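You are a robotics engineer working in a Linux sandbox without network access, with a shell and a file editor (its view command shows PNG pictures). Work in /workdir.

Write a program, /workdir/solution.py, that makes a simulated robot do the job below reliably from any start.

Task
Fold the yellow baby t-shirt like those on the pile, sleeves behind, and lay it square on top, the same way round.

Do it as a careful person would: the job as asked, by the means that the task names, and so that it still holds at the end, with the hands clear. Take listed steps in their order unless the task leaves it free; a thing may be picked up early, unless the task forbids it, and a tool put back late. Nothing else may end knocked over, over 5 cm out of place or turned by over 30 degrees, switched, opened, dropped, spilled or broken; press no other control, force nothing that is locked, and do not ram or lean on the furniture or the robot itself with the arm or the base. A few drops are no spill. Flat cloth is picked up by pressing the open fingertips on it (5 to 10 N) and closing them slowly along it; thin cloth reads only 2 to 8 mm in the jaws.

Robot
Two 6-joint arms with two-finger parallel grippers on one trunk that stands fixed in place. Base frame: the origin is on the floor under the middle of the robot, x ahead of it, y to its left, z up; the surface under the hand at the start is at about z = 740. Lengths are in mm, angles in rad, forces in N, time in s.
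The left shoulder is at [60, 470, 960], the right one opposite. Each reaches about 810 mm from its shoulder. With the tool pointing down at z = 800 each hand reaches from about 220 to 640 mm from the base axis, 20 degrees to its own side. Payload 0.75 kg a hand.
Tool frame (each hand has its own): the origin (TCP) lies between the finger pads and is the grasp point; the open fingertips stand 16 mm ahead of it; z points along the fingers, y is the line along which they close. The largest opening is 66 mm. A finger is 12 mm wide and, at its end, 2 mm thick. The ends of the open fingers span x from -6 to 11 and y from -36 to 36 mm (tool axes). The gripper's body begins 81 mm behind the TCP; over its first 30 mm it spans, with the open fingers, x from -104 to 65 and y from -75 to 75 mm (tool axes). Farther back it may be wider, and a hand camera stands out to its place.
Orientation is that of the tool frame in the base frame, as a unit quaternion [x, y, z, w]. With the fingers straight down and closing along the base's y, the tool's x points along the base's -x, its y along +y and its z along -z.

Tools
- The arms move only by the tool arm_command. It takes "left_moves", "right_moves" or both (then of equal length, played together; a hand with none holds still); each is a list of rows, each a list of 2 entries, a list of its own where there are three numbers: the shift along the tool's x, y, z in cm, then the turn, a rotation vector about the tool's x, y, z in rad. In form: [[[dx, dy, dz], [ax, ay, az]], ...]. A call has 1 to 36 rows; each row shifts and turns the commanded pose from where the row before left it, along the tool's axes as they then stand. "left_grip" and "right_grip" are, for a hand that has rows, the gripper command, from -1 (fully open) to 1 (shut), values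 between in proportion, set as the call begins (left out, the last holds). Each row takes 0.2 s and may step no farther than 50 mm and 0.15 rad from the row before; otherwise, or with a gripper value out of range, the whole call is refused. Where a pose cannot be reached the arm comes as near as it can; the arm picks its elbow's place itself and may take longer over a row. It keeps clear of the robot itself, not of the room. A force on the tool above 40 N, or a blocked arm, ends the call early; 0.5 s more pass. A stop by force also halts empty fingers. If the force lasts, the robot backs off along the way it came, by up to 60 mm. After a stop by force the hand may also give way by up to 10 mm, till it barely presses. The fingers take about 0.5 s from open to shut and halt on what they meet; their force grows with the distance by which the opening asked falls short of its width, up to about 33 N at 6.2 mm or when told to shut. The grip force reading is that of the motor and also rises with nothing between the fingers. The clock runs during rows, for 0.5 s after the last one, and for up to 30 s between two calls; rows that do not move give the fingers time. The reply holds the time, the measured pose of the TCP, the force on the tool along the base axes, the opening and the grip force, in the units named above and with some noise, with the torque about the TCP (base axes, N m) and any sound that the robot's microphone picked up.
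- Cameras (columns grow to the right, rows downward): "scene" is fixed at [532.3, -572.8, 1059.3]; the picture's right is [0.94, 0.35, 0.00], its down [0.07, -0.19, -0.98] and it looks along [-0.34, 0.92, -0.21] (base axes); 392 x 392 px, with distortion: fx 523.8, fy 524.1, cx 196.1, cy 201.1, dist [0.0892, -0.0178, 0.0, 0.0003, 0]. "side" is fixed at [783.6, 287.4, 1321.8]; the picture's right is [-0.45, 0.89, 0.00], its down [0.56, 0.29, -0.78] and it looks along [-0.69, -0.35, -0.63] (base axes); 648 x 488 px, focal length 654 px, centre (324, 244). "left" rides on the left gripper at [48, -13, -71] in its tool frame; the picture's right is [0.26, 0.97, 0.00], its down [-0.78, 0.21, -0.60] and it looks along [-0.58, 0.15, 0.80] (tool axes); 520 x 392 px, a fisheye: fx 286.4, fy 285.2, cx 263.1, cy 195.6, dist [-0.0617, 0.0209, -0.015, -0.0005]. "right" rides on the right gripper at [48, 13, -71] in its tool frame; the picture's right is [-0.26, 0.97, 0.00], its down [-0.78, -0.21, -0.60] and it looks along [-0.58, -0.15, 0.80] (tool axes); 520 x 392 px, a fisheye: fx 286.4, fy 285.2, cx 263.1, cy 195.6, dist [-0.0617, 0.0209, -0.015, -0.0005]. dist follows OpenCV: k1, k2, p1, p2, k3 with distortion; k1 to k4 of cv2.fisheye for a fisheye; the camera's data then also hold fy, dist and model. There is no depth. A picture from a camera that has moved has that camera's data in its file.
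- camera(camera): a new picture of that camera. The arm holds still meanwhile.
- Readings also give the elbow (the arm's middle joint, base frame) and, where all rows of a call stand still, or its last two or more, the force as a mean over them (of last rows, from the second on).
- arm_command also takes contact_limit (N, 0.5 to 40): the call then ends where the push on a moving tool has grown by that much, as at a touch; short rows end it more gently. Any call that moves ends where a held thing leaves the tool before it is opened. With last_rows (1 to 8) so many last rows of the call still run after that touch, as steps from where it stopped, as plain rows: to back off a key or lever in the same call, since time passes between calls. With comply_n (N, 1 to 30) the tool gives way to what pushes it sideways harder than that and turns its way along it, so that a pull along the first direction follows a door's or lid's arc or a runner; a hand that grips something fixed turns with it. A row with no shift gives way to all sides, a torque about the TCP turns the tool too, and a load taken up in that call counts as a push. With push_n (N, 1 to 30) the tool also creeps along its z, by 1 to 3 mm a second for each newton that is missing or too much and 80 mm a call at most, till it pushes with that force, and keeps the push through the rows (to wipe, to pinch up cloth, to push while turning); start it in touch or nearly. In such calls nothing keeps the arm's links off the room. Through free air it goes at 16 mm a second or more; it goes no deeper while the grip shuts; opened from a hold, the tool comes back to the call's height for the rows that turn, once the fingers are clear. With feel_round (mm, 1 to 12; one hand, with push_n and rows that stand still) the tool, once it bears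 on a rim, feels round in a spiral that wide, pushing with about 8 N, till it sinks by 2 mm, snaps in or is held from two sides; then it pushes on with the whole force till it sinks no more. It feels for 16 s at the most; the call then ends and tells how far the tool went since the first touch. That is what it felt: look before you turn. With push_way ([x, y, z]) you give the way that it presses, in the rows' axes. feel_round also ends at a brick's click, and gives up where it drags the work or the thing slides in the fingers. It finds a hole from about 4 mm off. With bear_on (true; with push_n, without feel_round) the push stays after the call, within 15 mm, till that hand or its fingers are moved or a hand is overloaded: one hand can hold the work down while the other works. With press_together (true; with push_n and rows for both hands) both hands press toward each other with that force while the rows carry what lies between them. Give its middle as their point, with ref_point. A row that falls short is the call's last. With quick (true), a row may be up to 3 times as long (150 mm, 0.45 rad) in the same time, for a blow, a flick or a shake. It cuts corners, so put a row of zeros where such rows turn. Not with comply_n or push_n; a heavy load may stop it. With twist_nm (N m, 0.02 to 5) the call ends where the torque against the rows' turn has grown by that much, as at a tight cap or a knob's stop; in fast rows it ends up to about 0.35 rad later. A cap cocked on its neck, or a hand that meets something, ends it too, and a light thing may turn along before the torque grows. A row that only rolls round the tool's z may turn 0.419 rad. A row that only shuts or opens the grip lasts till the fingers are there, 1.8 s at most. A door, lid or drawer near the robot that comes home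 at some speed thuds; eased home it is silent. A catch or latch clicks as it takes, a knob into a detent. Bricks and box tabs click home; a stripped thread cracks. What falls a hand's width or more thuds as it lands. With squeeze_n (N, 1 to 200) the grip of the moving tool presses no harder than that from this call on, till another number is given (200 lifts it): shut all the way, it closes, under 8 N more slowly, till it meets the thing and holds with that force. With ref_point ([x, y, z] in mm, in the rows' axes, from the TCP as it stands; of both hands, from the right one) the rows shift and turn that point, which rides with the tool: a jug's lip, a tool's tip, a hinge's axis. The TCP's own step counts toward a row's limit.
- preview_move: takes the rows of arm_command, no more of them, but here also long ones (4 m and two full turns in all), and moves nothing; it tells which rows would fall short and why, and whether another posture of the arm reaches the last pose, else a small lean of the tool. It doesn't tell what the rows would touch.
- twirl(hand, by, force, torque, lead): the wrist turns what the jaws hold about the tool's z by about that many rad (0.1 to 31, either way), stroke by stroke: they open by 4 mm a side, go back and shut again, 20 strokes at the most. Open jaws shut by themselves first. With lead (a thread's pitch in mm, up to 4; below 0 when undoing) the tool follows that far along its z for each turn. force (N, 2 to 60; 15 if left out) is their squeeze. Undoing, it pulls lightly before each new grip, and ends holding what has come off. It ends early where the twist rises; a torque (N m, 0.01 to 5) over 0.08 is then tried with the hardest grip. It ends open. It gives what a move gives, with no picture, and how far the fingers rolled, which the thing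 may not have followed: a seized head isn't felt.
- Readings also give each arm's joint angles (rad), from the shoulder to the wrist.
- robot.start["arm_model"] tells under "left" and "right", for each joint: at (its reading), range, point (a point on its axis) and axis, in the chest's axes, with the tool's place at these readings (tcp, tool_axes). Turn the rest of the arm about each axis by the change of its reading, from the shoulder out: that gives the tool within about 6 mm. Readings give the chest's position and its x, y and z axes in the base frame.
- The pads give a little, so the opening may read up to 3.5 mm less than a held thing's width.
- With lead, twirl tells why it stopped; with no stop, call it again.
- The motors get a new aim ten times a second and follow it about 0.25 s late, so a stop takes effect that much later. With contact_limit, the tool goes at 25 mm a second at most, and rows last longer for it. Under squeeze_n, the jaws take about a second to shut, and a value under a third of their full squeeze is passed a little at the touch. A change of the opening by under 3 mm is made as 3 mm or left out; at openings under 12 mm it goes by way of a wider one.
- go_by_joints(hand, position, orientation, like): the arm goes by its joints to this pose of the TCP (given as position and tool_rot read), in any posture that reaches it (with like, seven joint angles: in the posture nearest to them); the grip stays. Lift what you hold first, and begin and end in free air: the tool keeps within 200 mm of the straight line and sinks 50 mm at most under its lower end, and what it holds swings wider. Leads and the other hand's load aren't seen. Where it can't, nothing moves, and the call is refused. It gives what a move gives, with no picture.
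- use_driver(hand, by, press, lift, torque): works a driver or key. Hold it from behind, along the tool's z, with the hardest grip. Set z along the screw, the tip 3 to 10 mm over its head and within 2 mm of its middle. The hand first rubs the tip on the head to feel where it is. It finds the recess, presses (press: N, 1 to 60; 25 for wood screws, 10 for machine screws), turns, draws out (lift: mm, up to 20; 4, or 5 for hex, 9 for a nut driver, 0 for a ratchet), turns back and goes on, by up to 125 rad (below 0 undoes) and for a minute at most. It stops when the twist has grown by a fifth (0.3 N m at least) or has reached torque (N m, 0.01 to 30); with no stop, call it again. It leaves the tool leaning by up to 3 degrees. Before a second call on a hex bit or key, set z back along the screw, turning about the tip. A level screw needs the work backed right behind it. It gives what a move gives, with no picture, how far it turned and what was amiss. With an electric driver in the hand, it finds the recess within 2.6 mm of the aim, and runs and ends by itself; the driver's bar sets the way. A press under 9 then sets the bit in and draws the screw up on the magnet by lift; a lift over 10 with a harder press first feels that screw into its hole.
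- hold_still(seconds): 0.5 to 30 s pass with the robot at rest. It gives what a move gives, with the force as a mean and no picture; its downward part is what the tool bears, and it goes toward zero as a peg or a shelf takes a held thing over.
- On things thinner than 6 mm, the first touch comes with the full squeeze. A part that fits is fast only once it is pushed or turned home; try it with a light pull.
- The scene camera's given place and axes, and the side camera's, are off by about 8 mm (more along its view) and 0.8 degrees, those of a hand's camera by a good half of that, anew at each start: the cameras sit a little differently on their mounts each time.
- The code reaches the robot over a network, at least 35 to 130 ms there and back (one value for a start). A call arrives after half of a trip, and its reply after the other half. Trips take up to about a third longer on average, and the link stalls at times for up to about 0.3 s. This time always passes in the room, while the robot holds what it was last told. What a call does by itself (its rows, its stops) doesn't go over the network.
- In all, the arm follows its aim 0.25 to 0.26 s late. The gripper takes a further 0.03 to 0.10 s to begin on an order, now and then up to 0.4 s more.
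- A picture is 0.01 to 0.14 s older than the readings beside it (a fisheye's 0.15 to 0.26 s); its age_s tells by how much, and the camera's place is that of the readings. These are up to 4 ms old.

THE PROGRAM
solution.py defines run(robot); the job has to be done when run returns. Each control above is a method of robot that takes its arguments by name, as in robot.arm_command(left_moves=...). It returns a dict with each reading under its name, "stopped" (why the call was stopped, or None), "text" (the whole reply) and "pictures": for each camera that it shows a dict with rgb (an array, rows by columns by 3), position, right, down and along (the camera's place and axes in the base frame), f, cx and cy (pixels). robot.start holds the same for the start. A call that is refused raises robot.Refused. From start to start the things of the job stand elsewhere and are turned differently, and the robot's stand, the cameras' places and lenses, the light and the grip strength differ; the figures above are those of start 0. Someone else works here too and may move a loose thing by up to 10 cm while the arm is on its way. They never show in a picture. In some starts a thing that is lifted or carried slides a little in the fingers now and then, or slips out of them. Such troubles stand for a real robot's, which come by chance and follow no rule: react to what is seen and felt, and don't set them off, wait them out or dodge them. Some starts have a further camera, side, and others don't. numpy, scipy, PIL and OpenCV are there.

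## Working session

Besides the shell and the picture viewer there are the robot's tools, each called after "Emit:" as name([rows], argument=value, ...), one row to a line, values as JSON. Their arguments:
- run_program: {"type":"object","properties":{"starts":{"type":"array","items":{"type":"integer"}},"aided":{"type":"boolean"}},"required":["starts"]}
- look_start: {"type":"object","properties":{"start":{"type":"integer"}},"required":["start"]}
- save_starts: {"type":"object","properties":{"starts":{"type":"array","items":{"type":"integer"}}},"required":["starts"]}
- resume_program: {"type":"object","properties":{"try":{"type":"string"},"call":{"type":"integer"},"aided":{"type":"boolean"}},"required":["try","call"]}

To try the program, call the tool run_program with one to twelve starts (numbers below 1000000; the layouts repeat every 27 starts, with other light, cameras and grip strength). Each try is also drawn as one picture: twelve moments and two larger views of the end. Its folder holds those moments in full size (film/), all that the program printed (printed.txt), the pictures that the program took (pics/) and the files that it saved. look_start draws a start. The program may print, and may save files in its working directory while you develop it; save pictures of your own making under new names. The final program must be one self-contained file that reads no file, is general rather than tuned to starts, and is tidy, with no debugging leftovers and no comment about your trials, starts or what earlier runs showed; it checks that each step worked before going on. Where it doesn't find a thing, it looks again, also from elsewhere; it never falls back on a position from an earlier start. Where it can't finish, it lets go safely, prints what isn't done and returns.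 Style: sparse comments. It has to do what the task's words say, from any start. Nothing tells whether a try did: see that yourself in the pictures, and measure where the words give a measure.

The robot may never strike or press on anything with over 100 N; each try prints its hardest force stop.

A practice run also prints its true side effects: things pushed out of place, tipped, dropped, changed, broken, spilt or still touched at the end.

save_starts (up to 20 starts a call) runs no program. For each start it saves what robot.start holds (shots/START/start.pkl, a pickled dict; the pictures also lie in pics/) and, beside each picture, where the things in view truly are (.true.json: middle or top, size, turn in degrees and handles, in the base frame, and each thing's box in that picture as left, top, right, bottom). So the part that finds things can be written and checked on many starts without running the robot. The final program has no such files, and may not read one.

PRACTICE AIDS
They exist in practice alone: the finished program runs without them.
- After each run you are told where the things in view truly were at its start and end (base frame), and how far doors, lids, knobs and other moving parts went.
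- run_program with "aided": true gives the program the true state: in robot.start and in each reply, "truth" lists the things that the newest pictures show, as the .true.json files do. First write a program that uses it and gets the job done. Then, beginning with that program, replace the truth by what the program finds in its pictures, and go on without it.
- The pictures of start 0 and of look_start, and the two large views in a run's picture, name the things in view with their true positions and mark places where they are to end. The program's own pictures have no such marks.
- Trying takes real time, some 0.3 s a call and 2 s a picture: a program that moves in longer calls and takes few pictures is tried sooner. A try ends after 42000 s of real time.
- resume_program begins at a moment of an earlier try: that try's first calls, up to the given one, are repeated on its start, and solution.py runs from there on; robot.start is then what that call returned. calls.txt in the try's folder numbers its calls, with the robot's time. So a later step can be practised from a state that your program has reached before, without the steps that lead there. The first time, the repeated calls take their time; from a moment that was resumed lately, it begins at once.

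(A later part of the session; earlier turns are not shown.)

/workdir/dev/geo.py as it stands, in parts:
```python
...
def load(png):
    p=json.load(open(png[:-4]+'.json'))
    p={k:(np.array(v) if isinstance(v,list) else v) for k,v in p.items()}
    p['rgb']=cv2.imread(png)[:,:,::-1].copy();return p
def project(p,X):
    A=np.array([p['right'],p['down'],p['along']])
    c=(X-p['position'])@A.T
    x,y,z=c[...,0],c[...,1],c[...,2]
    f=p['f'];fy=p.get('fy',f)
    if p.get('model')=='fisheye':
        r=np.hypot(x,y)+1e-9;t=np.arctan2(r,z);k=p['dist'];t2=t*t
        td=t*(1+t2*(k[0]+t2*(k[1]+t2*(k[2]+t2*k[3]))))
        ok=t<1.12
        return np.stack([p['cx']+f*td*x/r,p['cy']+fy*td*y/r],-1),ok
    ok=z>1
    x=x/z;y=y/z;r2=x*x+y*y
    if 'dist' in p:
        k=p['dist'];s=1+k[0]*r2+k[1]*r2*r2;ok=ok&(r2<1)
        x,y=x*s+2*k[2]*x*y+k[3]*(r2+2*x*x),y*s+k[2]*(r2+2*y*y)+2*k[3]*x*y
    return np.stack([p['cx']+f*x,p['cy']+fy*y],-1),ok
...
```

Emit:
run_program(starts=[0,1,2,4,7,10,13,19,21,24,281,335], aided=true)

```text
start 0: the program ran to its end; ended at 145 s after 94 calls; force stops 0; side effects: none; picture: runs/015_start0/film.png
truly, at the start (base frame, mm): baby t-shirt middle [462.0, 69.0, 742.0], its own corners (two of the hem, then the upper outer ends) [[276.0, 199.0, 742.0], [283.0, -70.0, 744.0], [554.0, -138.0, 743.0], [544.0, 280.0, 743.0]], the middle of its top edge [622.0, 73.0, 742.0], 100% lying open; folded baby t-shirt middle [339.0, -351.0, 770.0], turned -54.0 degrees; folded baby t-shirt middle [340.0, -361.0, 750.0], turned -57.0 degrees
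truly, at the end (base frame, mm): baby t-shirt middle [308.0, -13.0, 749.0], its own corners (two of the hem, then the upper outer ends) [[284.0, 55.0, 753.0], [296.0, -141.0, 749.0], [354.0, -27.0, 741.0], [355.0, -4.0, 741.0]], the middle of its top edge [436.0, 8.0, 742.0], 49% lying open; folded baby t-shirt middle [339.0, -351.0, 770.0], turned -54.0 degrees; folded baby t-shirt middle [340.0, -361.0, 750.0], turned -57.0 degrees
0 {'tuck': 80, 'grip': 1}
cal 0.68 <270 54 2.9>
b {'r': 1.9, 'l': 3.0} slid 0.65 <277 -3 3.1>
b {'r': 4.3, 'l': 4.1} side1 0.68 <276 -41 5.6> [91 87 83 87 85]
b {'l': 5.1, 'r': 3.8} side2 [[101 107 107 109 117] [87 77 63 57 53]]
b {'l': 5.7, 'r': 6.2} tuck 45 327 [[95 95 99 105] [91 81 81 77]]
b {'l': 5.4, 'r': 5.4} bundle -75 212 [[89 81 95] [93 101 85]]
b {'l': 4.3, 'r': 4.3} held [4.3 4.1]
bundle -81 248 [[107 107 95] [101 95 85]]
time 144.5

start 1: the program ran to its end; ended at 140 s after 89 calls; force stops 0; side effects: none; picture: runs/015_start1/film.png
truly, at the start (base frame, mm): baby t-shirt middle [380.0, 33.0, 742.0], its own corners (two of the hem, then the upper outer ends) [[179.0, 139.0, 742.0], [220.0, -127.0, 744.0], [498.0, -160.0, 743.0], [435.0, 253.0, 743.0]], the middle of its top edge [539.0, 58.0, 742.0], 100% lying open; folded baby t-shirt middle [438.0, -334.0, 770.0], turned -95.0 degrees; folded baby t-shirt middle [434.0, -347.0, 750.0], turned -97.0 degrees
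truly, at the end (base frame, mm): baby t-shirt middle [367.0, -5.0, 750.0], its own corners (two of the hem, then the upper outer ends) [[317.0, 53.0, 745.0], [310.0, -121.0, 750.0], [442.0, -46.0, 741.0], [452.0, 67.0, 741.0]], the middle of its top edge [503.0, 15.0, 742.0], 52% lying open; folded baby t-shirt middle [438.0, -334.0, 770.0], turned -95.0 degrees; folded baby t-shirt middle [434.0, -347.0, 750.0], turned -97.0 degrees
1 {'tuck': 90, 'grip': 2}
cal 0.81 <195 6 8.9>
b {'l': 3.5, 'r': 3.2} slid 0.73 <291 12 0.7>
b {'r': 4.9, 'l': 5.1} side1 0.63 <290 -33 4.5> [82 81 81 83 81]
b {'l': 4.3, 'r': 4.6} side2 [[99 105 111 111 103] [77 63 65 67 63]]
b {'l': 6.5, 'r': 6.2} tuck 73 313 [[91 97 97 81] [87 87 87 64]]
b {'l': 7.3, 'r': 7.0} bundle -19 228 [[79 91 95] [97 81 85]]
b {'l': 4.1, 'r': 3.5} held [4.1 3.5]
bundle -47 264 [[105 99 89] [91 103 81]]
time 139.2

start 2: the program ran to its end; ended at 146 s after 89 calls; force stops 0; side effects: none; picture: runs/015_start2/film.png
truly, at the start (base frame, mm): baby t-shirt middle [409.0, -41.0, 742.0], its own corners (two of the hem, then the upper outer ends) [[228.0, 95.0, 742.0], [225.0, -174.0, 744.0], [494.0, -251.0, 743.0], [498.0, 167.0, 743.0]], the middle of its top edge [569.0, -42.0, 742.0], 100% lying open; folded baby t-shirt middle [337.0, -366.0, 770.0], turned -61.0 degrees; folded baby t-shirt middle [337.0, -372.0, 750.0], turned -64.0 degrees
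truly, at the end (base frame, mm): baby t-shirt middle [366.0, -4.0, 751.0], its own corners (two of the hem, then the upper outer ends) [[303.0, 93.0, 742.0], [312.0, -82.0, 742.0], [410.0, -39.0, 741.0], [435.0, 23.0, 741.0]], the middle of its top edge [502.0, 22.0, 742.0], 49% lying open; folded baby t-shirt middle [337.0, -366.0, 770.0], turned -61.0 degrees; folded baby t-shirt middle [337.0, -372.0, 750.0], turned -64.0 degrees
2 {'tuck': 100, 'grip': 3}
cal 0.86 <220 -37 -0.7>
b {'l': 3.1, 'r': 3.1} slid 0.76 <291 -1 2.1>
b {'r': 4.4, 'l': 3.9} side1 0.72 <280 -44 5.3> [67 69 73 77 77]
b {'l': 4.9, 'r': 3.1} side2 [[103 111 113 111 101] [47 49 55 59 59]]
b {'l': 5.7, 'r': 6.2} tuck 79 327 [[81 87 89 75] [79 83 85 75]]
b {'l': 7.3, 'r': 5.2} bundle -19 222 [[79 91 87] [73 75 75]]
b {'l': 4.2, 'r': 3.6} held [4.2 3.6]
bundle -35 256 [[81 97 87] [105 103 73]]
time 145.3

start 4: the program ran to its end; ended at 138 s after 90 calls; force stops 0; side effects: none; picture: runs/015_start4/film.png
truly, at the start (base frame, mm): baby t-shirt middle [441.0, 34.0, 742.0], its own corners (two of the hem, then the upper outer ends) [[265.0, 176.0, 742.0], [253.0, -93.0, 744.0], [519.0, -179.0, 743.0], [537.0, 239.0, 743.0]], the middle of its top edge [601.0, 27.0, 742.0], 100% lying open; folded baby t-shirt middle [477.0, -348.0, 770.0], turned -72.0 degrees; folded baby t-shirt middle [477.0, -351.0, 750.0], turned -75.0 degrees
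truly, at the end (base frame, mm): baby t-shirt middle [444.0, 38.0, 750.0], its own corners (two of the hem, then the upper outer ends) [[422.0, 130.0, 747.0], [368.0, -12.0, 742.0], [502.0, 38.0, 741.0], [505.0, 102.0, 741.0]], the middle of its top edge [568.0, 24.0, 742.0], 48% lying open; folded baby t-shirt middle [477.0, -348.0, 770.0], turned -72.0 degrees; folded baby t-shirt middle [477.0, -351.0, 750.0], turned -75.0 degrees
4 {'tuck': 112, 'grip': 4}
cal 0.86 <259 42 -2.5>
b {'l': 3.9, 'r': 3.6} slid 0.73 <285 32 -3.2>
b {'r': 5.0, 'l': 5.0} side1 0.77 <292 -2 1.1> [79 77 85 87 91]
b {'l': 3.1, 'r': 5.3} side2 [[113 125 131 139 137] [61 59 61 61 59]]
b {'l': 4.2, 'r': 5.3} tuck 101 323 [[93 107 115 67] [23 103 103 99]]
b {'l': 9.5, 'r': 7.6} bundle 41 212 [[93 109 89] [85 103 99]]
b {'l': 6.4, 'r': 7.6} held [6.2 7.3]
bundle 53 224 [[103 109 115] [95 -31 25]]
time 137.2

start 7: the program ran to its end; ended at 140 s after 88 calls; force stops 0; side effects: none; picture: runs/015_start7/film.png
truly, at the start (base frame, mm): baby t-shirt middle [392.0, 67.0, 742.0], its own corners (two of the hem, then the upper outer ends) [[210.0, 202.0, 742.0], [209.0, -67.0, 744.0], [478.0, -142.0, 743.0], [480.0, 276.0, 743.0]], the middle of its top edge [552.0, 66.0, 742.0], 100% lying open; folded baby t-shirt middle [324.0, -273.0, 770.0], turned -114.0 degrees; folded baby t-shirt middle [317.0, -283.0, 750.0], turned -117.0 degrees
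truly, at the end (base frame, mm): baby t-shirt middle [299.0, 20.0, 751.0], its own corners (two of the hem, then the upper outer ends) [[277.0, 67.0, 751.0], [241.0, -37.0, 754.0], [358.0, -32.0, 741.0], [352.0, 72.0, 741.0]], the middle of its top edge [437.0, 15.0, 742.0], 51% lying open; folded baby t-shirt middle [324.0, -273.0, 770.0], turned -114.0 degrees; folded baby t-shirt middle [317.0, -283.0, 750.0], turned -117.0 degrees
7 {'tuck': 80, 'grip': 5}
cal 0.79 <209 71 -0.6>
b {'l': 4.1, 'r': 3.4} slid 0.67 <288 29 -2.4>
b {'r': 2.9, 'l': 4.7} side1 0.72 <283 -9 1.9> [71 73 79 85 85]
b {'l': 3.7, 'r': 3.7} side2 [[103 109 115 119 109] [51 53 57 63 65]]
b {'l': 6.2, 'r': 7.6} tuck 47 317 [[77 89 97 73] [83 89 93 87]]
b {'l': 6.1, 'r': 6.2} bundle -69 224 [[79 87 77] [77 87 97]]
b {'l': 3.4, 'r': 3.1} held [3.4 3.1]
bundle -81 242 [[97 110 89] [87 93 83]]
time 139.6

start 10: the program ran to its end; ended at 137 s after 90 calls; force stops 0; side effects: none; picture: runs/015_start10/film.png
truly, at the start (base frame, mm): baby t-shirt middle [431.0, -110.0, 742.0], its own corners (two of the hem, then the upper outer ends) [[227.0, -12.0, 742.0], [278.0, -277.0, 744.0], [557.0, -299.0, 743.0], [478.0, 111.0, 743.0]], the middle of its top edge [590.0, -80.0, 742.0], 100% lying open; folded baby t-shirt middle [438.0, -453.0, 770.0], turned -79.0 degrees; folded baby t-shirt middle [438.0, -456.0, 750.0], turned -81.0 degrees
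truly, at the end (base frame, mm): baby t-shirt middle [357.0, 18.0, 752.0], its own corners (two of the hem, then the upper outer ends) [[317.0, 61.0, 750.0], [326.0, -16.0, 742.0], [431.0, -1.0, 744.0], [434.0, 77.0, 744.0]], the middle of its top edge [479.0, 3.0, 742.0], 44% lying open; folded baby t-shirt middle [438.0, -453.0, 770.0], turned -79.0 degrees; folded baby t-shirt middle [438.0, -456.0, 750.0], turned -81.0 degrees
10 {'tuck': 90, 'grip': 1}
cal 0.93 <255 -148 12.0>
b {'l': 3.3, 'r': 3.5} slid 0.57 <275 25 -0.3>
b {'r': 4.4, 'l': 5.3} side1 0.70 <277 -20 3.0> [63 63 67 69 67]
b {'l': 4.8, 'r': 4.6} side2 [[101 109 115 117 119] [37 39 43 47 49]]
b {'l': 6.2, 'r': 6.6} tuck 67 319 [[85 87 89 71] [77 83 85 79]]
b {'l': 5.3, 'r': 5.9} bundle -29 218 [[79 81 85] [73 83 93]]
b {'l': 4.4, 'r': 4.8} held [4.4 4.8]
bundle -29 238 [[87 91 89] [85 91 91]]
time 136.5

start 13: the program ran to its end; ended at 138 s after 91 calls; force stops 0; side effects: none; picture: runs/015_start13/film.png
truly, at the start (base frame, mm): baby t-shirt middle [445.0, -11.0, 742.0], its own corners (two of the hem, then the upper outer ends) [[249.0, 103.0, 742.0], [278.0, -164.0, 744.0], [555.0, -209.0, 743.0], [509.0, 207.0, 743.0]], the middle of its top edge [605.0, 7.0, 742.0], 100% lying open; folded baby t-shirt middle [467.0, -398.0, 770.0], turned -100.0 degrees; folded baby t-shirt middle [462.0, -414.0, 750.0], turned -103.0 degrees
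truly, at the end (base frame, mm): baby t-shirt middle [357.0, 7.0, 749.0], its own corners (two of the hem, then the upper outer ends) [[255.0, 119.0, 742.0], [321.0, -36.0, 748.0], [426.0, -51.0, 741.0], [427.0, 58.0, 742.0]], the middle of its top edge [495.0, -9.0, 742.0], 58% lying open; folded baby t-shirt middle [467.0, -398.0, 770.0], turned -100.0 degrees; folded baby t-shirt middle [462.0, -414.0, 750.0], turned -103.0 degrees
13 {'tuck': 100, 'grip': 2}
cal 0.74 <262 -29 7.8>
b {'l': 3.4, 'r': 3.1} slid 0.71 <282 -10 4.1>
b {'r': 4.2, 'l': 4.4} side1 0.82 <287 -35 5.1> [77 77 85 87 87]
b {'l': 3.6, 'r': 5.0} side2 [[123 135 137 137 105] [61 63 61 59 59]]
b {'l': 4.0, 'r': 7.1} tuck 75 327 [[107 107 113 79] [101 103 99 95]]
b {'l': 7.1, 'r': 6.7} bundle -27 224 [[101 101 85] [99 99 101]]
b {'l': 4.0, 'r': 4.0} held [4.0 4.0]
bundle -57 260 [[127 113 81] [93 101 105]]
time 137.8

start 19: the program ran to its end; ended at 175 s after 106 calls; force stops 0; side effects: none; picture: runs/015_start19/film.png
truly, at the start (base frame, mm): baby t-shirt middle [498.0, -95.0, 742.0], its own corners (two of the hem, then the upper outer ends) [[306.0, 27.0, 742.0], [326.0, -242.0, 744.0], [600.0, -297.0, 743.0], [570.0, 120.0, 743.0]], the middle of its top edge [658.0, -83.0, 742.0], 100% lying open; folded baby t-shirt middle [460.0, -364.0, 770.0], turned -109.0 degrees; folded baby t-shirt middle [454.0, -378.0, 750.0], turned -112.0 degrees
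truly, at the end (base frame, mm): baby t-shirt middle [331.0, 5.0, 752.0], its own corners (two of the hem, then the upper outer ends) [[297.0, 17.0, 750.0], [249.0, -94.0, 741.0], [399.0, -19.0, 741.0], [384.0, 72.0, 747.0]], the middle of its top edge [460.0, 32.0, 742.0], 49% lying open; folded baby t-shirt middle [460.0, -364.0, 770.0], turned -109.0 degrees; folded baby t-shirt middle [454.0, -378.0, 750.0], turned -112.0 degrees
19 {'tuck': 80, 'grip': 3}
cal 0.82 <319 -104 4.3>
!t12 ['left hand out of reach, approached as far as the arm can: row 12 (row 12: the arm would meet the other arm; 
b {'l': 1.8, 'r': 3.6} slid 0.61 <270 35 -7.4>
b {'l': 3.8, 'r': 3.1} slid 0.65 <287 15 -0.6>
b {'r': 4.8, 'l': 4.2} side1 0.78 <287 -24 1.7> [69 79 85 87 77]
b {'l': 4.2, 'r': 3.6} side2 [[113 111 109 113 117] [55 59 67 73 63]]
b {'l': 3.8, 'r': 7.1} b {'l': 4.5} tuck 51 313 [[87 93 107 75] [89 89 87 53]]
b {'l': 5.7, 'r': 6.3} bundle -51 204 [[83 97 107] [67 91 87]]
b {'l': 6.2, 'r': 4.9} held [6.2 4.8]
bundle -73 242 [[71 107 99] [115 107 83]]
time 174.9

start 21: the program ran to its end; ended at 128 s after 86 calls; force stops 0; side effects: baby tee is still touched; picture: runs/015_start21/film.png
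truly, at the start (base frame, mm): baby t-shirt middle [469.0, 124.0, 742.0], its own corners (two of the hem, then the upper outer ends) [[281.0, 251.0, 742.0], [292.0, -18.0, 744.0], [564.0, -81.0, 743.0], [548.0, 336.0, 743.0]], the middle of its top edge [629.0, 130.0, 742.0], 100% lying open; folded baby t-shirt middle [386.0, -266.0, 770.0], turned -49.0 degrees; folded baby t-shirt middle [387.0, -276.0, 750.0], turned -52.0 degrees
truly, at the end (base frame, mm): baby t-shirt middle [450.0, 95.0, 743.0], its own corners (two of the hem, then the upper outer ends) [[244.0, 178.0, 743.0], [314.0, -38.0, 748.0], [569.0, -80.0, 742.0], [489.0, 310.0, 742.0]], the middle of its top edge [608.0, 124.0, 742.0], 96% lying open; folded baby t-shirt middle [386.0, -266.0, 770.0], turned -49.0 degrees; folded baby t-shirt middle [387.0, -276.0, 750.0], turned -52.0 degrees
t56 ['stops so far: 2']
!t58 ['stops so far: 2']
!t59 ['stops so far: 2']
!t65 ['stops so far: 2']
b {'r': 3.1, 'l': 3.9} !t66 stopped in row 4 (left hand): the arm was blocked (arm near the other arm); the commanded pose is now the meas
!t67 ['stops so far: 3']
!t68 stopped in row 1 (left hand): the arm was blocked (arm near the other arm); the commanded pose is now the meas
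!t70 ['stops so far: 4']
slid 0.76 <273 46 13.3>
!t73 ['left hand out of reach, approached as far as the arm can: row 8 (row 8: the arm would meet the other arm; sh
!t74 ['right hand out of reach, approached as far as the arm can: row 2 (row 2: joint 2 at its end (1 is at the sho
!t76 ['stops so far: 4']
!t78 ['stops so far: 4']
!t79 ['stops so far: 4']
!t81 ['stops so far: 4']
!t82 ['stops so far: 4']
b {'r': 0.0, 'l': 3.1} !t83 ['stops so far: 4']
!t85 ['stops so far: 4']
!t86 ['stops so far: 4']
!t88 ['stops so far: 4']
!t94 ['stops so far: 4']
b {'r': 4.4} !t95 ['left hand out of reach, approached as far as the arm can: row 2 (row 2: the arm would meet the other arm; sh
!t101 ['stops so far: 4']
!t102 ['left hand out of reach, approached as far as the arm can: row 1 (row 1: the arm would meet the other arm; sh
!t104 ['stops so far: 4']
slid 0.65 <277 41 13.3>
!t107 ['left hand out of reach, approached as far as the arm can: row 9 (row 9: the arm would meet the other arm; sh
!t108 ['left hand out of reach, approached as far as the arm can: row 1 (row 1: the arm would meet the other arm; sh
!t110 ['stops so far: 4']
!t112 ['stops so far: 4']
!t113 ['stops so far: 4']
!t115 ['stops so far: 4']
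!t116 ['stops so far: 4']
b {'r': 0.0, 'l': 0.0} !t117 ['stops so far: 4']
!t118 ['left hand out of reach, approached as far as the arm can: row 1 (row 1: the arm would meet the other arm; sh
!t120 ['right hand out of reach, approached as far as the arm can: row 2 (row 2: joint 2 at its end (1 is at the sho
!t121 ['right hand out of reach, approached as far as the arm can: row 5 (row 5: joint 2 at its end (1 is at the sho
!t123 ['right hand out of reach, approached as far as the arm can: row 3 (row 3: joint 2 at its end (1 is at the sho
!t124 ['right hand out of reach, approached as far as the arm can: row 3 (row 3: joint 2 at its end (1 is at the sho
!t125 ['right hand out of reach, approached as far as the arm can: row 3 (row 3: joint 2 at its end (1 is at the sho
!t127 ['stops so far: 4']
b {'r': 0.0, 'l': 0.0} !t128 ['stops so far: 4']
UNFINISHED a move is out of the arms' reach
time 128.4

start 24: the program ran to its end; ended at 186 s after 126 calls; force stops 0; side effects: none; picture: runs/015_start24/film.png
truly, at the start (base frame, mm): baby t-shirt middle [449.0, -60.0, 742.0], its own corners (two of the hem, then the upper outer ends) [[227.0, -18.0, 742.0], [345.0, -260.0, 744.0], [620.0, -209.0, 743.0], [436.0, 167.0, 743.0]], the middle of its top edge [594.0, 11.0, 742.0], 100% lying open; folded baby t-shirt middle [344.0, -444.0, 770.0], turned -96.0 degrees; folded baby t-shirt middle [339.0, -458.0, 750.0], turned -99.0 degrees
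truly, at the end (base frame, mm): baby t-shirt middle [361.0, 19.0, 751.0], its own corners (two of the hem, then the upper outer ends) [[323.0, 118.0, 753.0], [345.0, -60.0, 743.0], [441.0, -46.0, 741.0], [413.0, 110.0, 741.0]], the middle of its top edge [492.0, 24.0, 742.0], 51% lying open; folded baby t-shirt middle [344.0, -444.0, 770.0], turned -96.0 degrees; folded baby t-shirt middle [339.0, -458.0, 750.0], turned -99.0 degrees
24 {'tuck': 100, 'grip': 5}
cal 0.87 <284 -137 26.7>
b {'l': 3.2, 'r': 2.6} slid 0.72 <309 -49 13.0>
b {'l': 3.0, 'r': 3.0} slid 0.67 <269 24 -2.5>
b {'l': 3.2, 'r': 3.1} slid 0.69 <291 20 -1.3>
b {'r': 4.3, 'l': 4.9} side1 0.77 <292 -15 0.3> [87 83 85 87 79]
b {'l': 4.2, 'r': 3.9} side2 [[119 127 133 131 109] [80 65 71 67 59]]
b {'l': 3.6, 'r': 6.6} b {'l': 3.6} b {'l': 4.5} tuck 73 323 [[99 105 113 81] [93 97 91 69]]
b {'l': 8.5, 'r': 7.2} bundle -27 218 [[97 105 105] [79 88 87]]
b {'l': 2.3, 'r': 3.4} held [2.3 3.4]
bundle -47 248 [[105 105 101] [101 91 87]]
time 185.5

start 281: the program ran to its end; ended at 181 s after 112 calls; force stops 0; side effects: none; picture: runs/015_start281/film.png
truly, at the start (base frame, mm): baby t-shirt middle [414.0, 14.0, 742.0], its own corners (two of the hem, then the upper outer ends) [[235.0, 153.0, 742.0], [229.0, -116.0, 744.0], [496.0, -197.0, 743.0], [506.0, 221.0, 743.0]], the middle of its top edge [574.0, 10.0, 742.0], 100% lying open; folded baby t-shirt middle [405.0, -369.0, 770.0], turned -97.0 degrees; folded baby t-shirt middle [401.0, -383.0, 750.0], turned -100.0 degrees
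truly, at the end (base frame, mm): baby t-shirt middle [353.0, -7.0, 749.0], its own corners (two of the hem, then the upper outer ends) [[334.0, 47.0, 749.0], [341.0, -68.0, 747.0], [417.0, -17.0, 741.0], [429.0, 22.0, 744.0]], the middle of its top edge [481.0, -16.0, 742.0], 48% lying open; folded baby t-shirt middle [405.0, -369.0, 770.0], turned -97.0 degrees; folded baby t-shirt middle [401.0, -383.0, 750.0], turned -100.0 degrees
281 {'tuck': 85, 'grip': 1, 'w1': 76, 'w2': 76}
cal 0.81 <229 20 -1.4>
b {'l': 3.8, 'r': 3.5} slid 0.71 <281 18 -1.0>
b {'r': 4.2, 'l': 3.7} side1 0.70 <289 -22 1.1> [73 77 83 81 85]
b {'l': 4.5, 'r': 4.8} side2 [[97 107 111 109 97] [57 63 67 71 71]]
b {'l': 4.3, 'r': 2.9} b {'r': 2.9} b {'r': 2.6} tuck 55 325 [[91 99 97 83] [83 91 93 87]]
b {'l': 2.9, 'r': 0.0} b {'l': 3.8, 'r': 4.6} b {'l': 3.4} bundle -53 216 [[83 93 93] [85 95 105]]
b {'l': 7.2, 'r': 4.2} held [7.0 4.0]
bundle -45 240 [[79 95 95] [97 103 107]]
time 180.6

start 335: the program ran to its end; ended at 139 s after 92 calls; force stops 0; side effects: none; picture: runs/015_start335/film.png
truly, at the start (base frame, mm): baby t-shirt middle [414.0, 14.0, 742.0], its own corners (two of the hem, then the upper outer ends) [[235.0, 153.0, 742.0], [229.0, -116.0, 744.0], [496.0, -197.0, 743.0], [506.0, 221.0, 743.0]], the middle of its top edge [574.0, 10.0, 742.0], 100% lying open; folded baby t-shirt middle [405.0, -369.0, 770.0], turned -97.0 degrees; folded baby t-shirt middle [401.0, -383.0, 750.0], turned -100.0 degrees
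truly, at the end (base frame, mm): baby t-shirt middle [343.0, 12.0, 751.0], its own corners (two of the hem, then the upper outer ends) [[313.0, 75.0, 751.0], [320.0, -81.0, 746.0], [415.0, -57.0, 741.0], [418.0, 81.0, 751.0]], the middle of its top edge [474.0, 28.0, 742.0], 52% lying open; folded baby t-shirt middle [405.0, -369.0, 770.0], turned -97.0 degrees; folded baby t-shirt middle [401.0, -383.0, 750.0], turned -100.0 degrees
335 {'tuck': 95, 'grip': 2, 'w1': 76, 'w2': 76}
cal 0.87 <227 20 -1.0>
b {'l': 3.2, 'r': 3.2} slid 0.67 <276 16 0.6>
b {'r': 3.2, 'l': 4.8} side1 0.76 <287 -14 2.0> [81 81 87 87 89]
b {'l': 4.4, 'r': 3.2} side2 [[103 115 121 121 101] [69 65 65 65 61]]
b {'l': 7.2, 'r': 6.4} tuck 63 317 [[95 103 103 85] [95 95 91 81]]
b {'l': 6.4, 'r': 6.8} bundle -25 210 [[81 101 83] [97 93 91]]
b {'l': 2.4, 'r': 3.6} held [2.4 3.6]
bundle -57 248 [[91 113 79] [105 97 83]]
time 139.1
```

```bash
cd /workdir; cat > dev/tops.py <<'E'
import cv2,numpy as np,sys,glob
run=sys.argv[1];sc=float(sys.argv[2]);sel=eval(sys.argv[3]);rows=[]
for s in sys.argv[4:]:
    fs=sorted(glob.glob(f'runs/{run}_start{s}/top*.png'));ims=[]
    for k in sel:
        im=cv2.imread(fs[k]) if -len(fs)<=k<len(fs) else np.zeros((320,320,3),'u1')
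        ims.append(cv2.resize(im,None,fx=sc,fy=sc,interpolation=cv2.INTER_AREA))
    rows.append(np.hstack(ims))
per=max(1,int(1950/rows[0].shape[1]))
while len(rows)%per: rows.append(rows[0]*0)
cv2.imwrite('dev/v.png',np.vstack([np.hstack(rows[i:i+per]) for i in range(0,len(rows),per)]))
E
python3 dev/tops.py 015 0.9 "range(-6,0)" 1 2 4 10 335
```

```text
(no output)
```

View /workdir/dev/v.png

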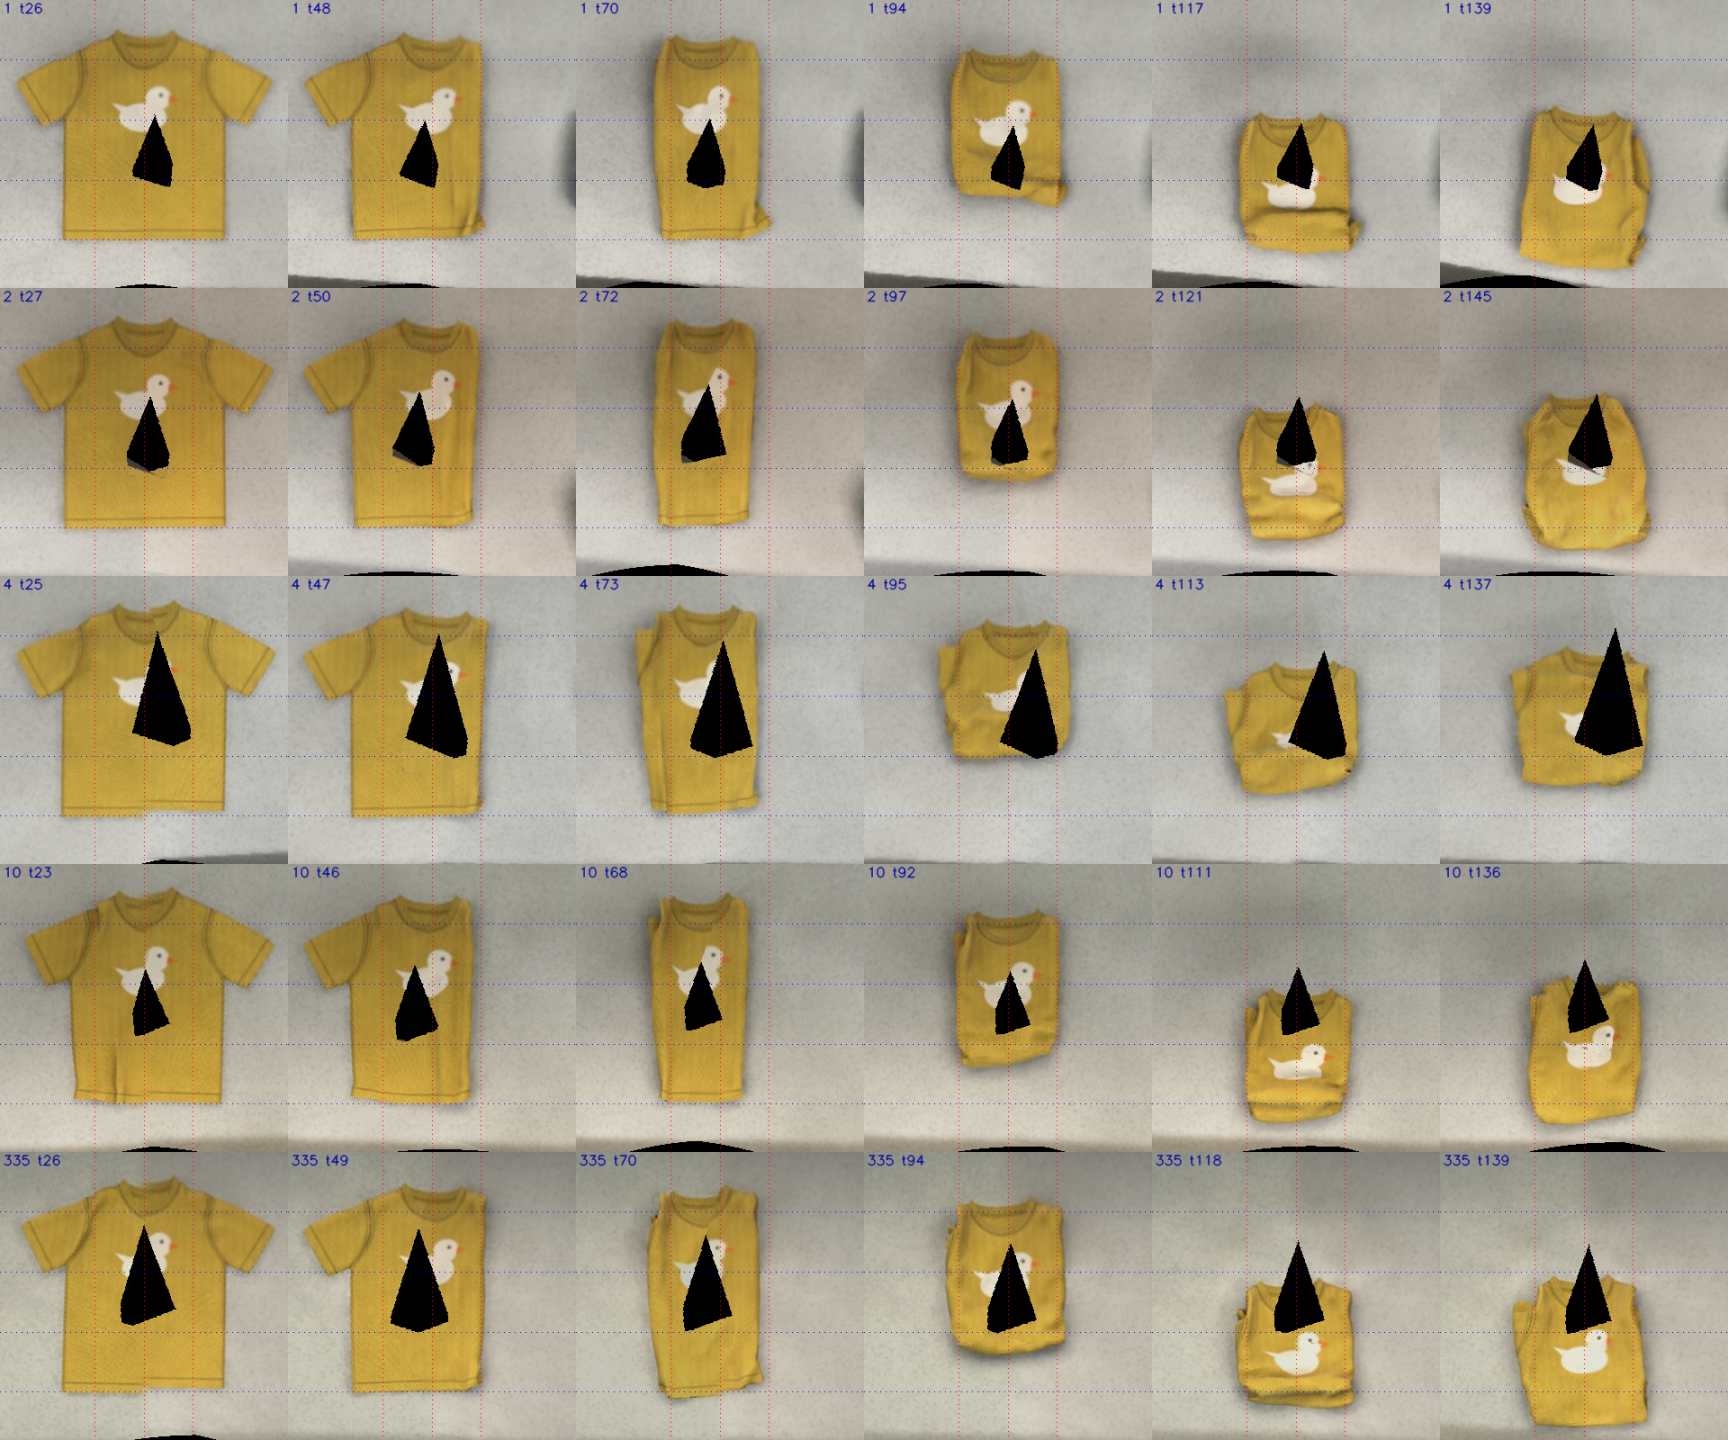

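```bash
cd /workdir; cat > dev/crop.py <<'E'
import sys;sys.path.insert(0,'dev')
from geo import *
# crop.py cols size x y z half files...
cols,size=int(sys.argv[1]),int(sys.argv[2]);X=np.array(list(map(float,sys.argv[3:6])));half=float(sys.argv[6]);ims=[]
for f in sys.argv[7:]:
    p=load(f);c,_=project(p,X);r=half*p['f']/np.linalg.norm(X-p['position']);k=size/2/r
    im=cv2.warpAffine(p['rgb'],np.array([[k,0,size/2-k*c[0]],[0,k,size/2-k*c[1]]]),(size,size),flags=cv2.INTER_CUBIC)
    im=np.clip(im*(200/max(np.percentile(im,85),1)),0,255).astype('u1')
    cv2.putText(im,f.split('/')[1].split('start')[-1]+' '+f.split('/')[-1][:-4],(3,14),0,.5,(255,0,0),1,cv2.LINE_AA);ims.append(im)
while len(ims)%cols: ims.append(ims[0]*0)
cv2.imwrite('dev/v.png',np.vstack([np.hstack(ims[i:i+cols]) for i in range(0,len(ims),cols)])[:,:,::-1])
E
L(){ ls runs/$1/pics/*_s[ic]*.png | grep -v /000_ | tail -$2; }
python3 dev/crop.py 7 270 400 0 810 210 $(L 015_start335 7) $(L 015_start1 7) $(L 015_start2 7) $(L 015_start10 7) $(L 015_start4 7); grep -A1 -E "^## (side2|tuck|bundle)" runs/015_start{10,335,2}/log.txt | grep ' T ' | cut -c1-230
```

```text
runs/015_start10/log.txt-   T {'centre': [460.0, 25.0, 747.0], 'own_corners': [[298.0, 42.0, 742.0], [284.0, -13.0, 742.0], [539.0, 49.0, 741.0], [573.0, 32.0, 742.0]], 'neck': [611.0, 27.0, 742.0], 'top_z': 770.0}
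runs/015_start10/log.txt-   T {'centre': [453.0, 27.0, 751.0], 'own_corners': [[397.0, 59.0, 751.0], [413.0, 0.0, 746.0], [516.0, 50.0, 741.0], [550.0, 33.0, 742.0]], 'neck': [588.0, 29.0, 742.0], 'top_z': 777.0}
runs/015_start10/log.txt-   T {'centre': [336.0, 18.0, 753.0], 'own_corners': [[296.0, 53.0, 774.0], [306.0, -2.0, 754.0], [390.0, 40.0, 741.0], [422.0, 21.0, 742.0]], 'neck': [459.0, 14.0, 742.0], 'top_z': 787.0}
runs/015_start10/log.txt-   T {'centre': [357.0, 18.0, 752.0], 'own_corners': [[317.0, 61.0, 750.0], [326.0, -16.0, 742.0], [431.0, -1.0, 744.0], [434.0, 77.0, 744.0]], 'neck': [479.0, 3.0, 742.0], 'top_z': 773.0}
runs/015_start335/log.txt-   T {'centre': [471.0, 20.0, 747.0], 'own_corners': [[298.0, 57.0, 742.0], [306.0, -64.0, 742.0], [562.0, 26.0, 741.0], [575.0, 50.0, 741.0]], 'neck': [623.0, 30.0, 742.0], 'top_z': 778.0}
runs/015_start335/log.txt-   T {'centre': [465.0, 19.0, 750.0], 'own_corners': [[421.0, 61.0, 745.0], [419.0, -58.0, 745.0], [542.0, 26.0, 741.0], [554.0, 51.0, 741.0]], 'neck': [601.0, 30.0, 742.0], 'top_z': 779.0}
runs/015_start335/log.txt-   T {'centre': [347.0, 12.0, 754.0], 'own_corners': [[336.0, 37.0, 758.0], [309.0, -61.0, 767.0], [410.0, 19.0, 741.0], [418.0, 49.0, 741.0]], 'neck': [466.0, 26.0, 742.0], 'top_z': 793.0}
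runs/015_start335/log.txt-   T {'centre': [343.0, 12.0, 751.0], 'own_corners': [[313.0, 75.0, 751.0], [320.0, -81.0, 746.0], [415.0, -57.0, 741.0], [418.0, 81.0, 751.0]], 'neck': [474.0, 28.0, 742.0], 'top_z': 777.0}
runs/015_start2/log.txt-   T {'centre': [468.0, -2.0, 747.0], 'own_corners': [[291.0, 21.0, 742.0], [301.0, -49.0, 741.0], [554.0, 15.0, 741.0], [557.0, -1.0, 751.0]], 'neck': [620.0, 13.0, 742.0], 'top_z': 769.0}
runs/015_start2/log.txt-   T {'centre': [468.0, 0.0, 751.0], 'own_corners': [[437.0, 40.0, 749.0], [415.0, -35.0, 742.0], [536.0, 16.0, 741.0], [539.0, 1.0, 751.0]], 'neck': [601.0, 15.0, 742.0], 'top_z': 776.0}
runs/015_start2/log.txt-   T {'centre': [356.0, -4.0, 752.0], 'own_corners': [[331.0, 31.0, 754.0], [328.0, -32.0, 742.0], [418.0, 15.0, 741.0], [420.0, 1.0, 752.0]], 'neck': [479.0, 15.0, 742.0], 'top_z': 785.0}
runs/015_start2/log.txt-   T {'centre': [366.0, -4.0, 751.0], 'own_corners': [[303.0, 93.0, 742.0], [312.0, -82.0, 742.0], [410.0, -39.0, 741.0], [435.0, 23.0, 741.0]], 'neck': [502.0, 22.0, 742.0], 'top_z': 786.0}
```

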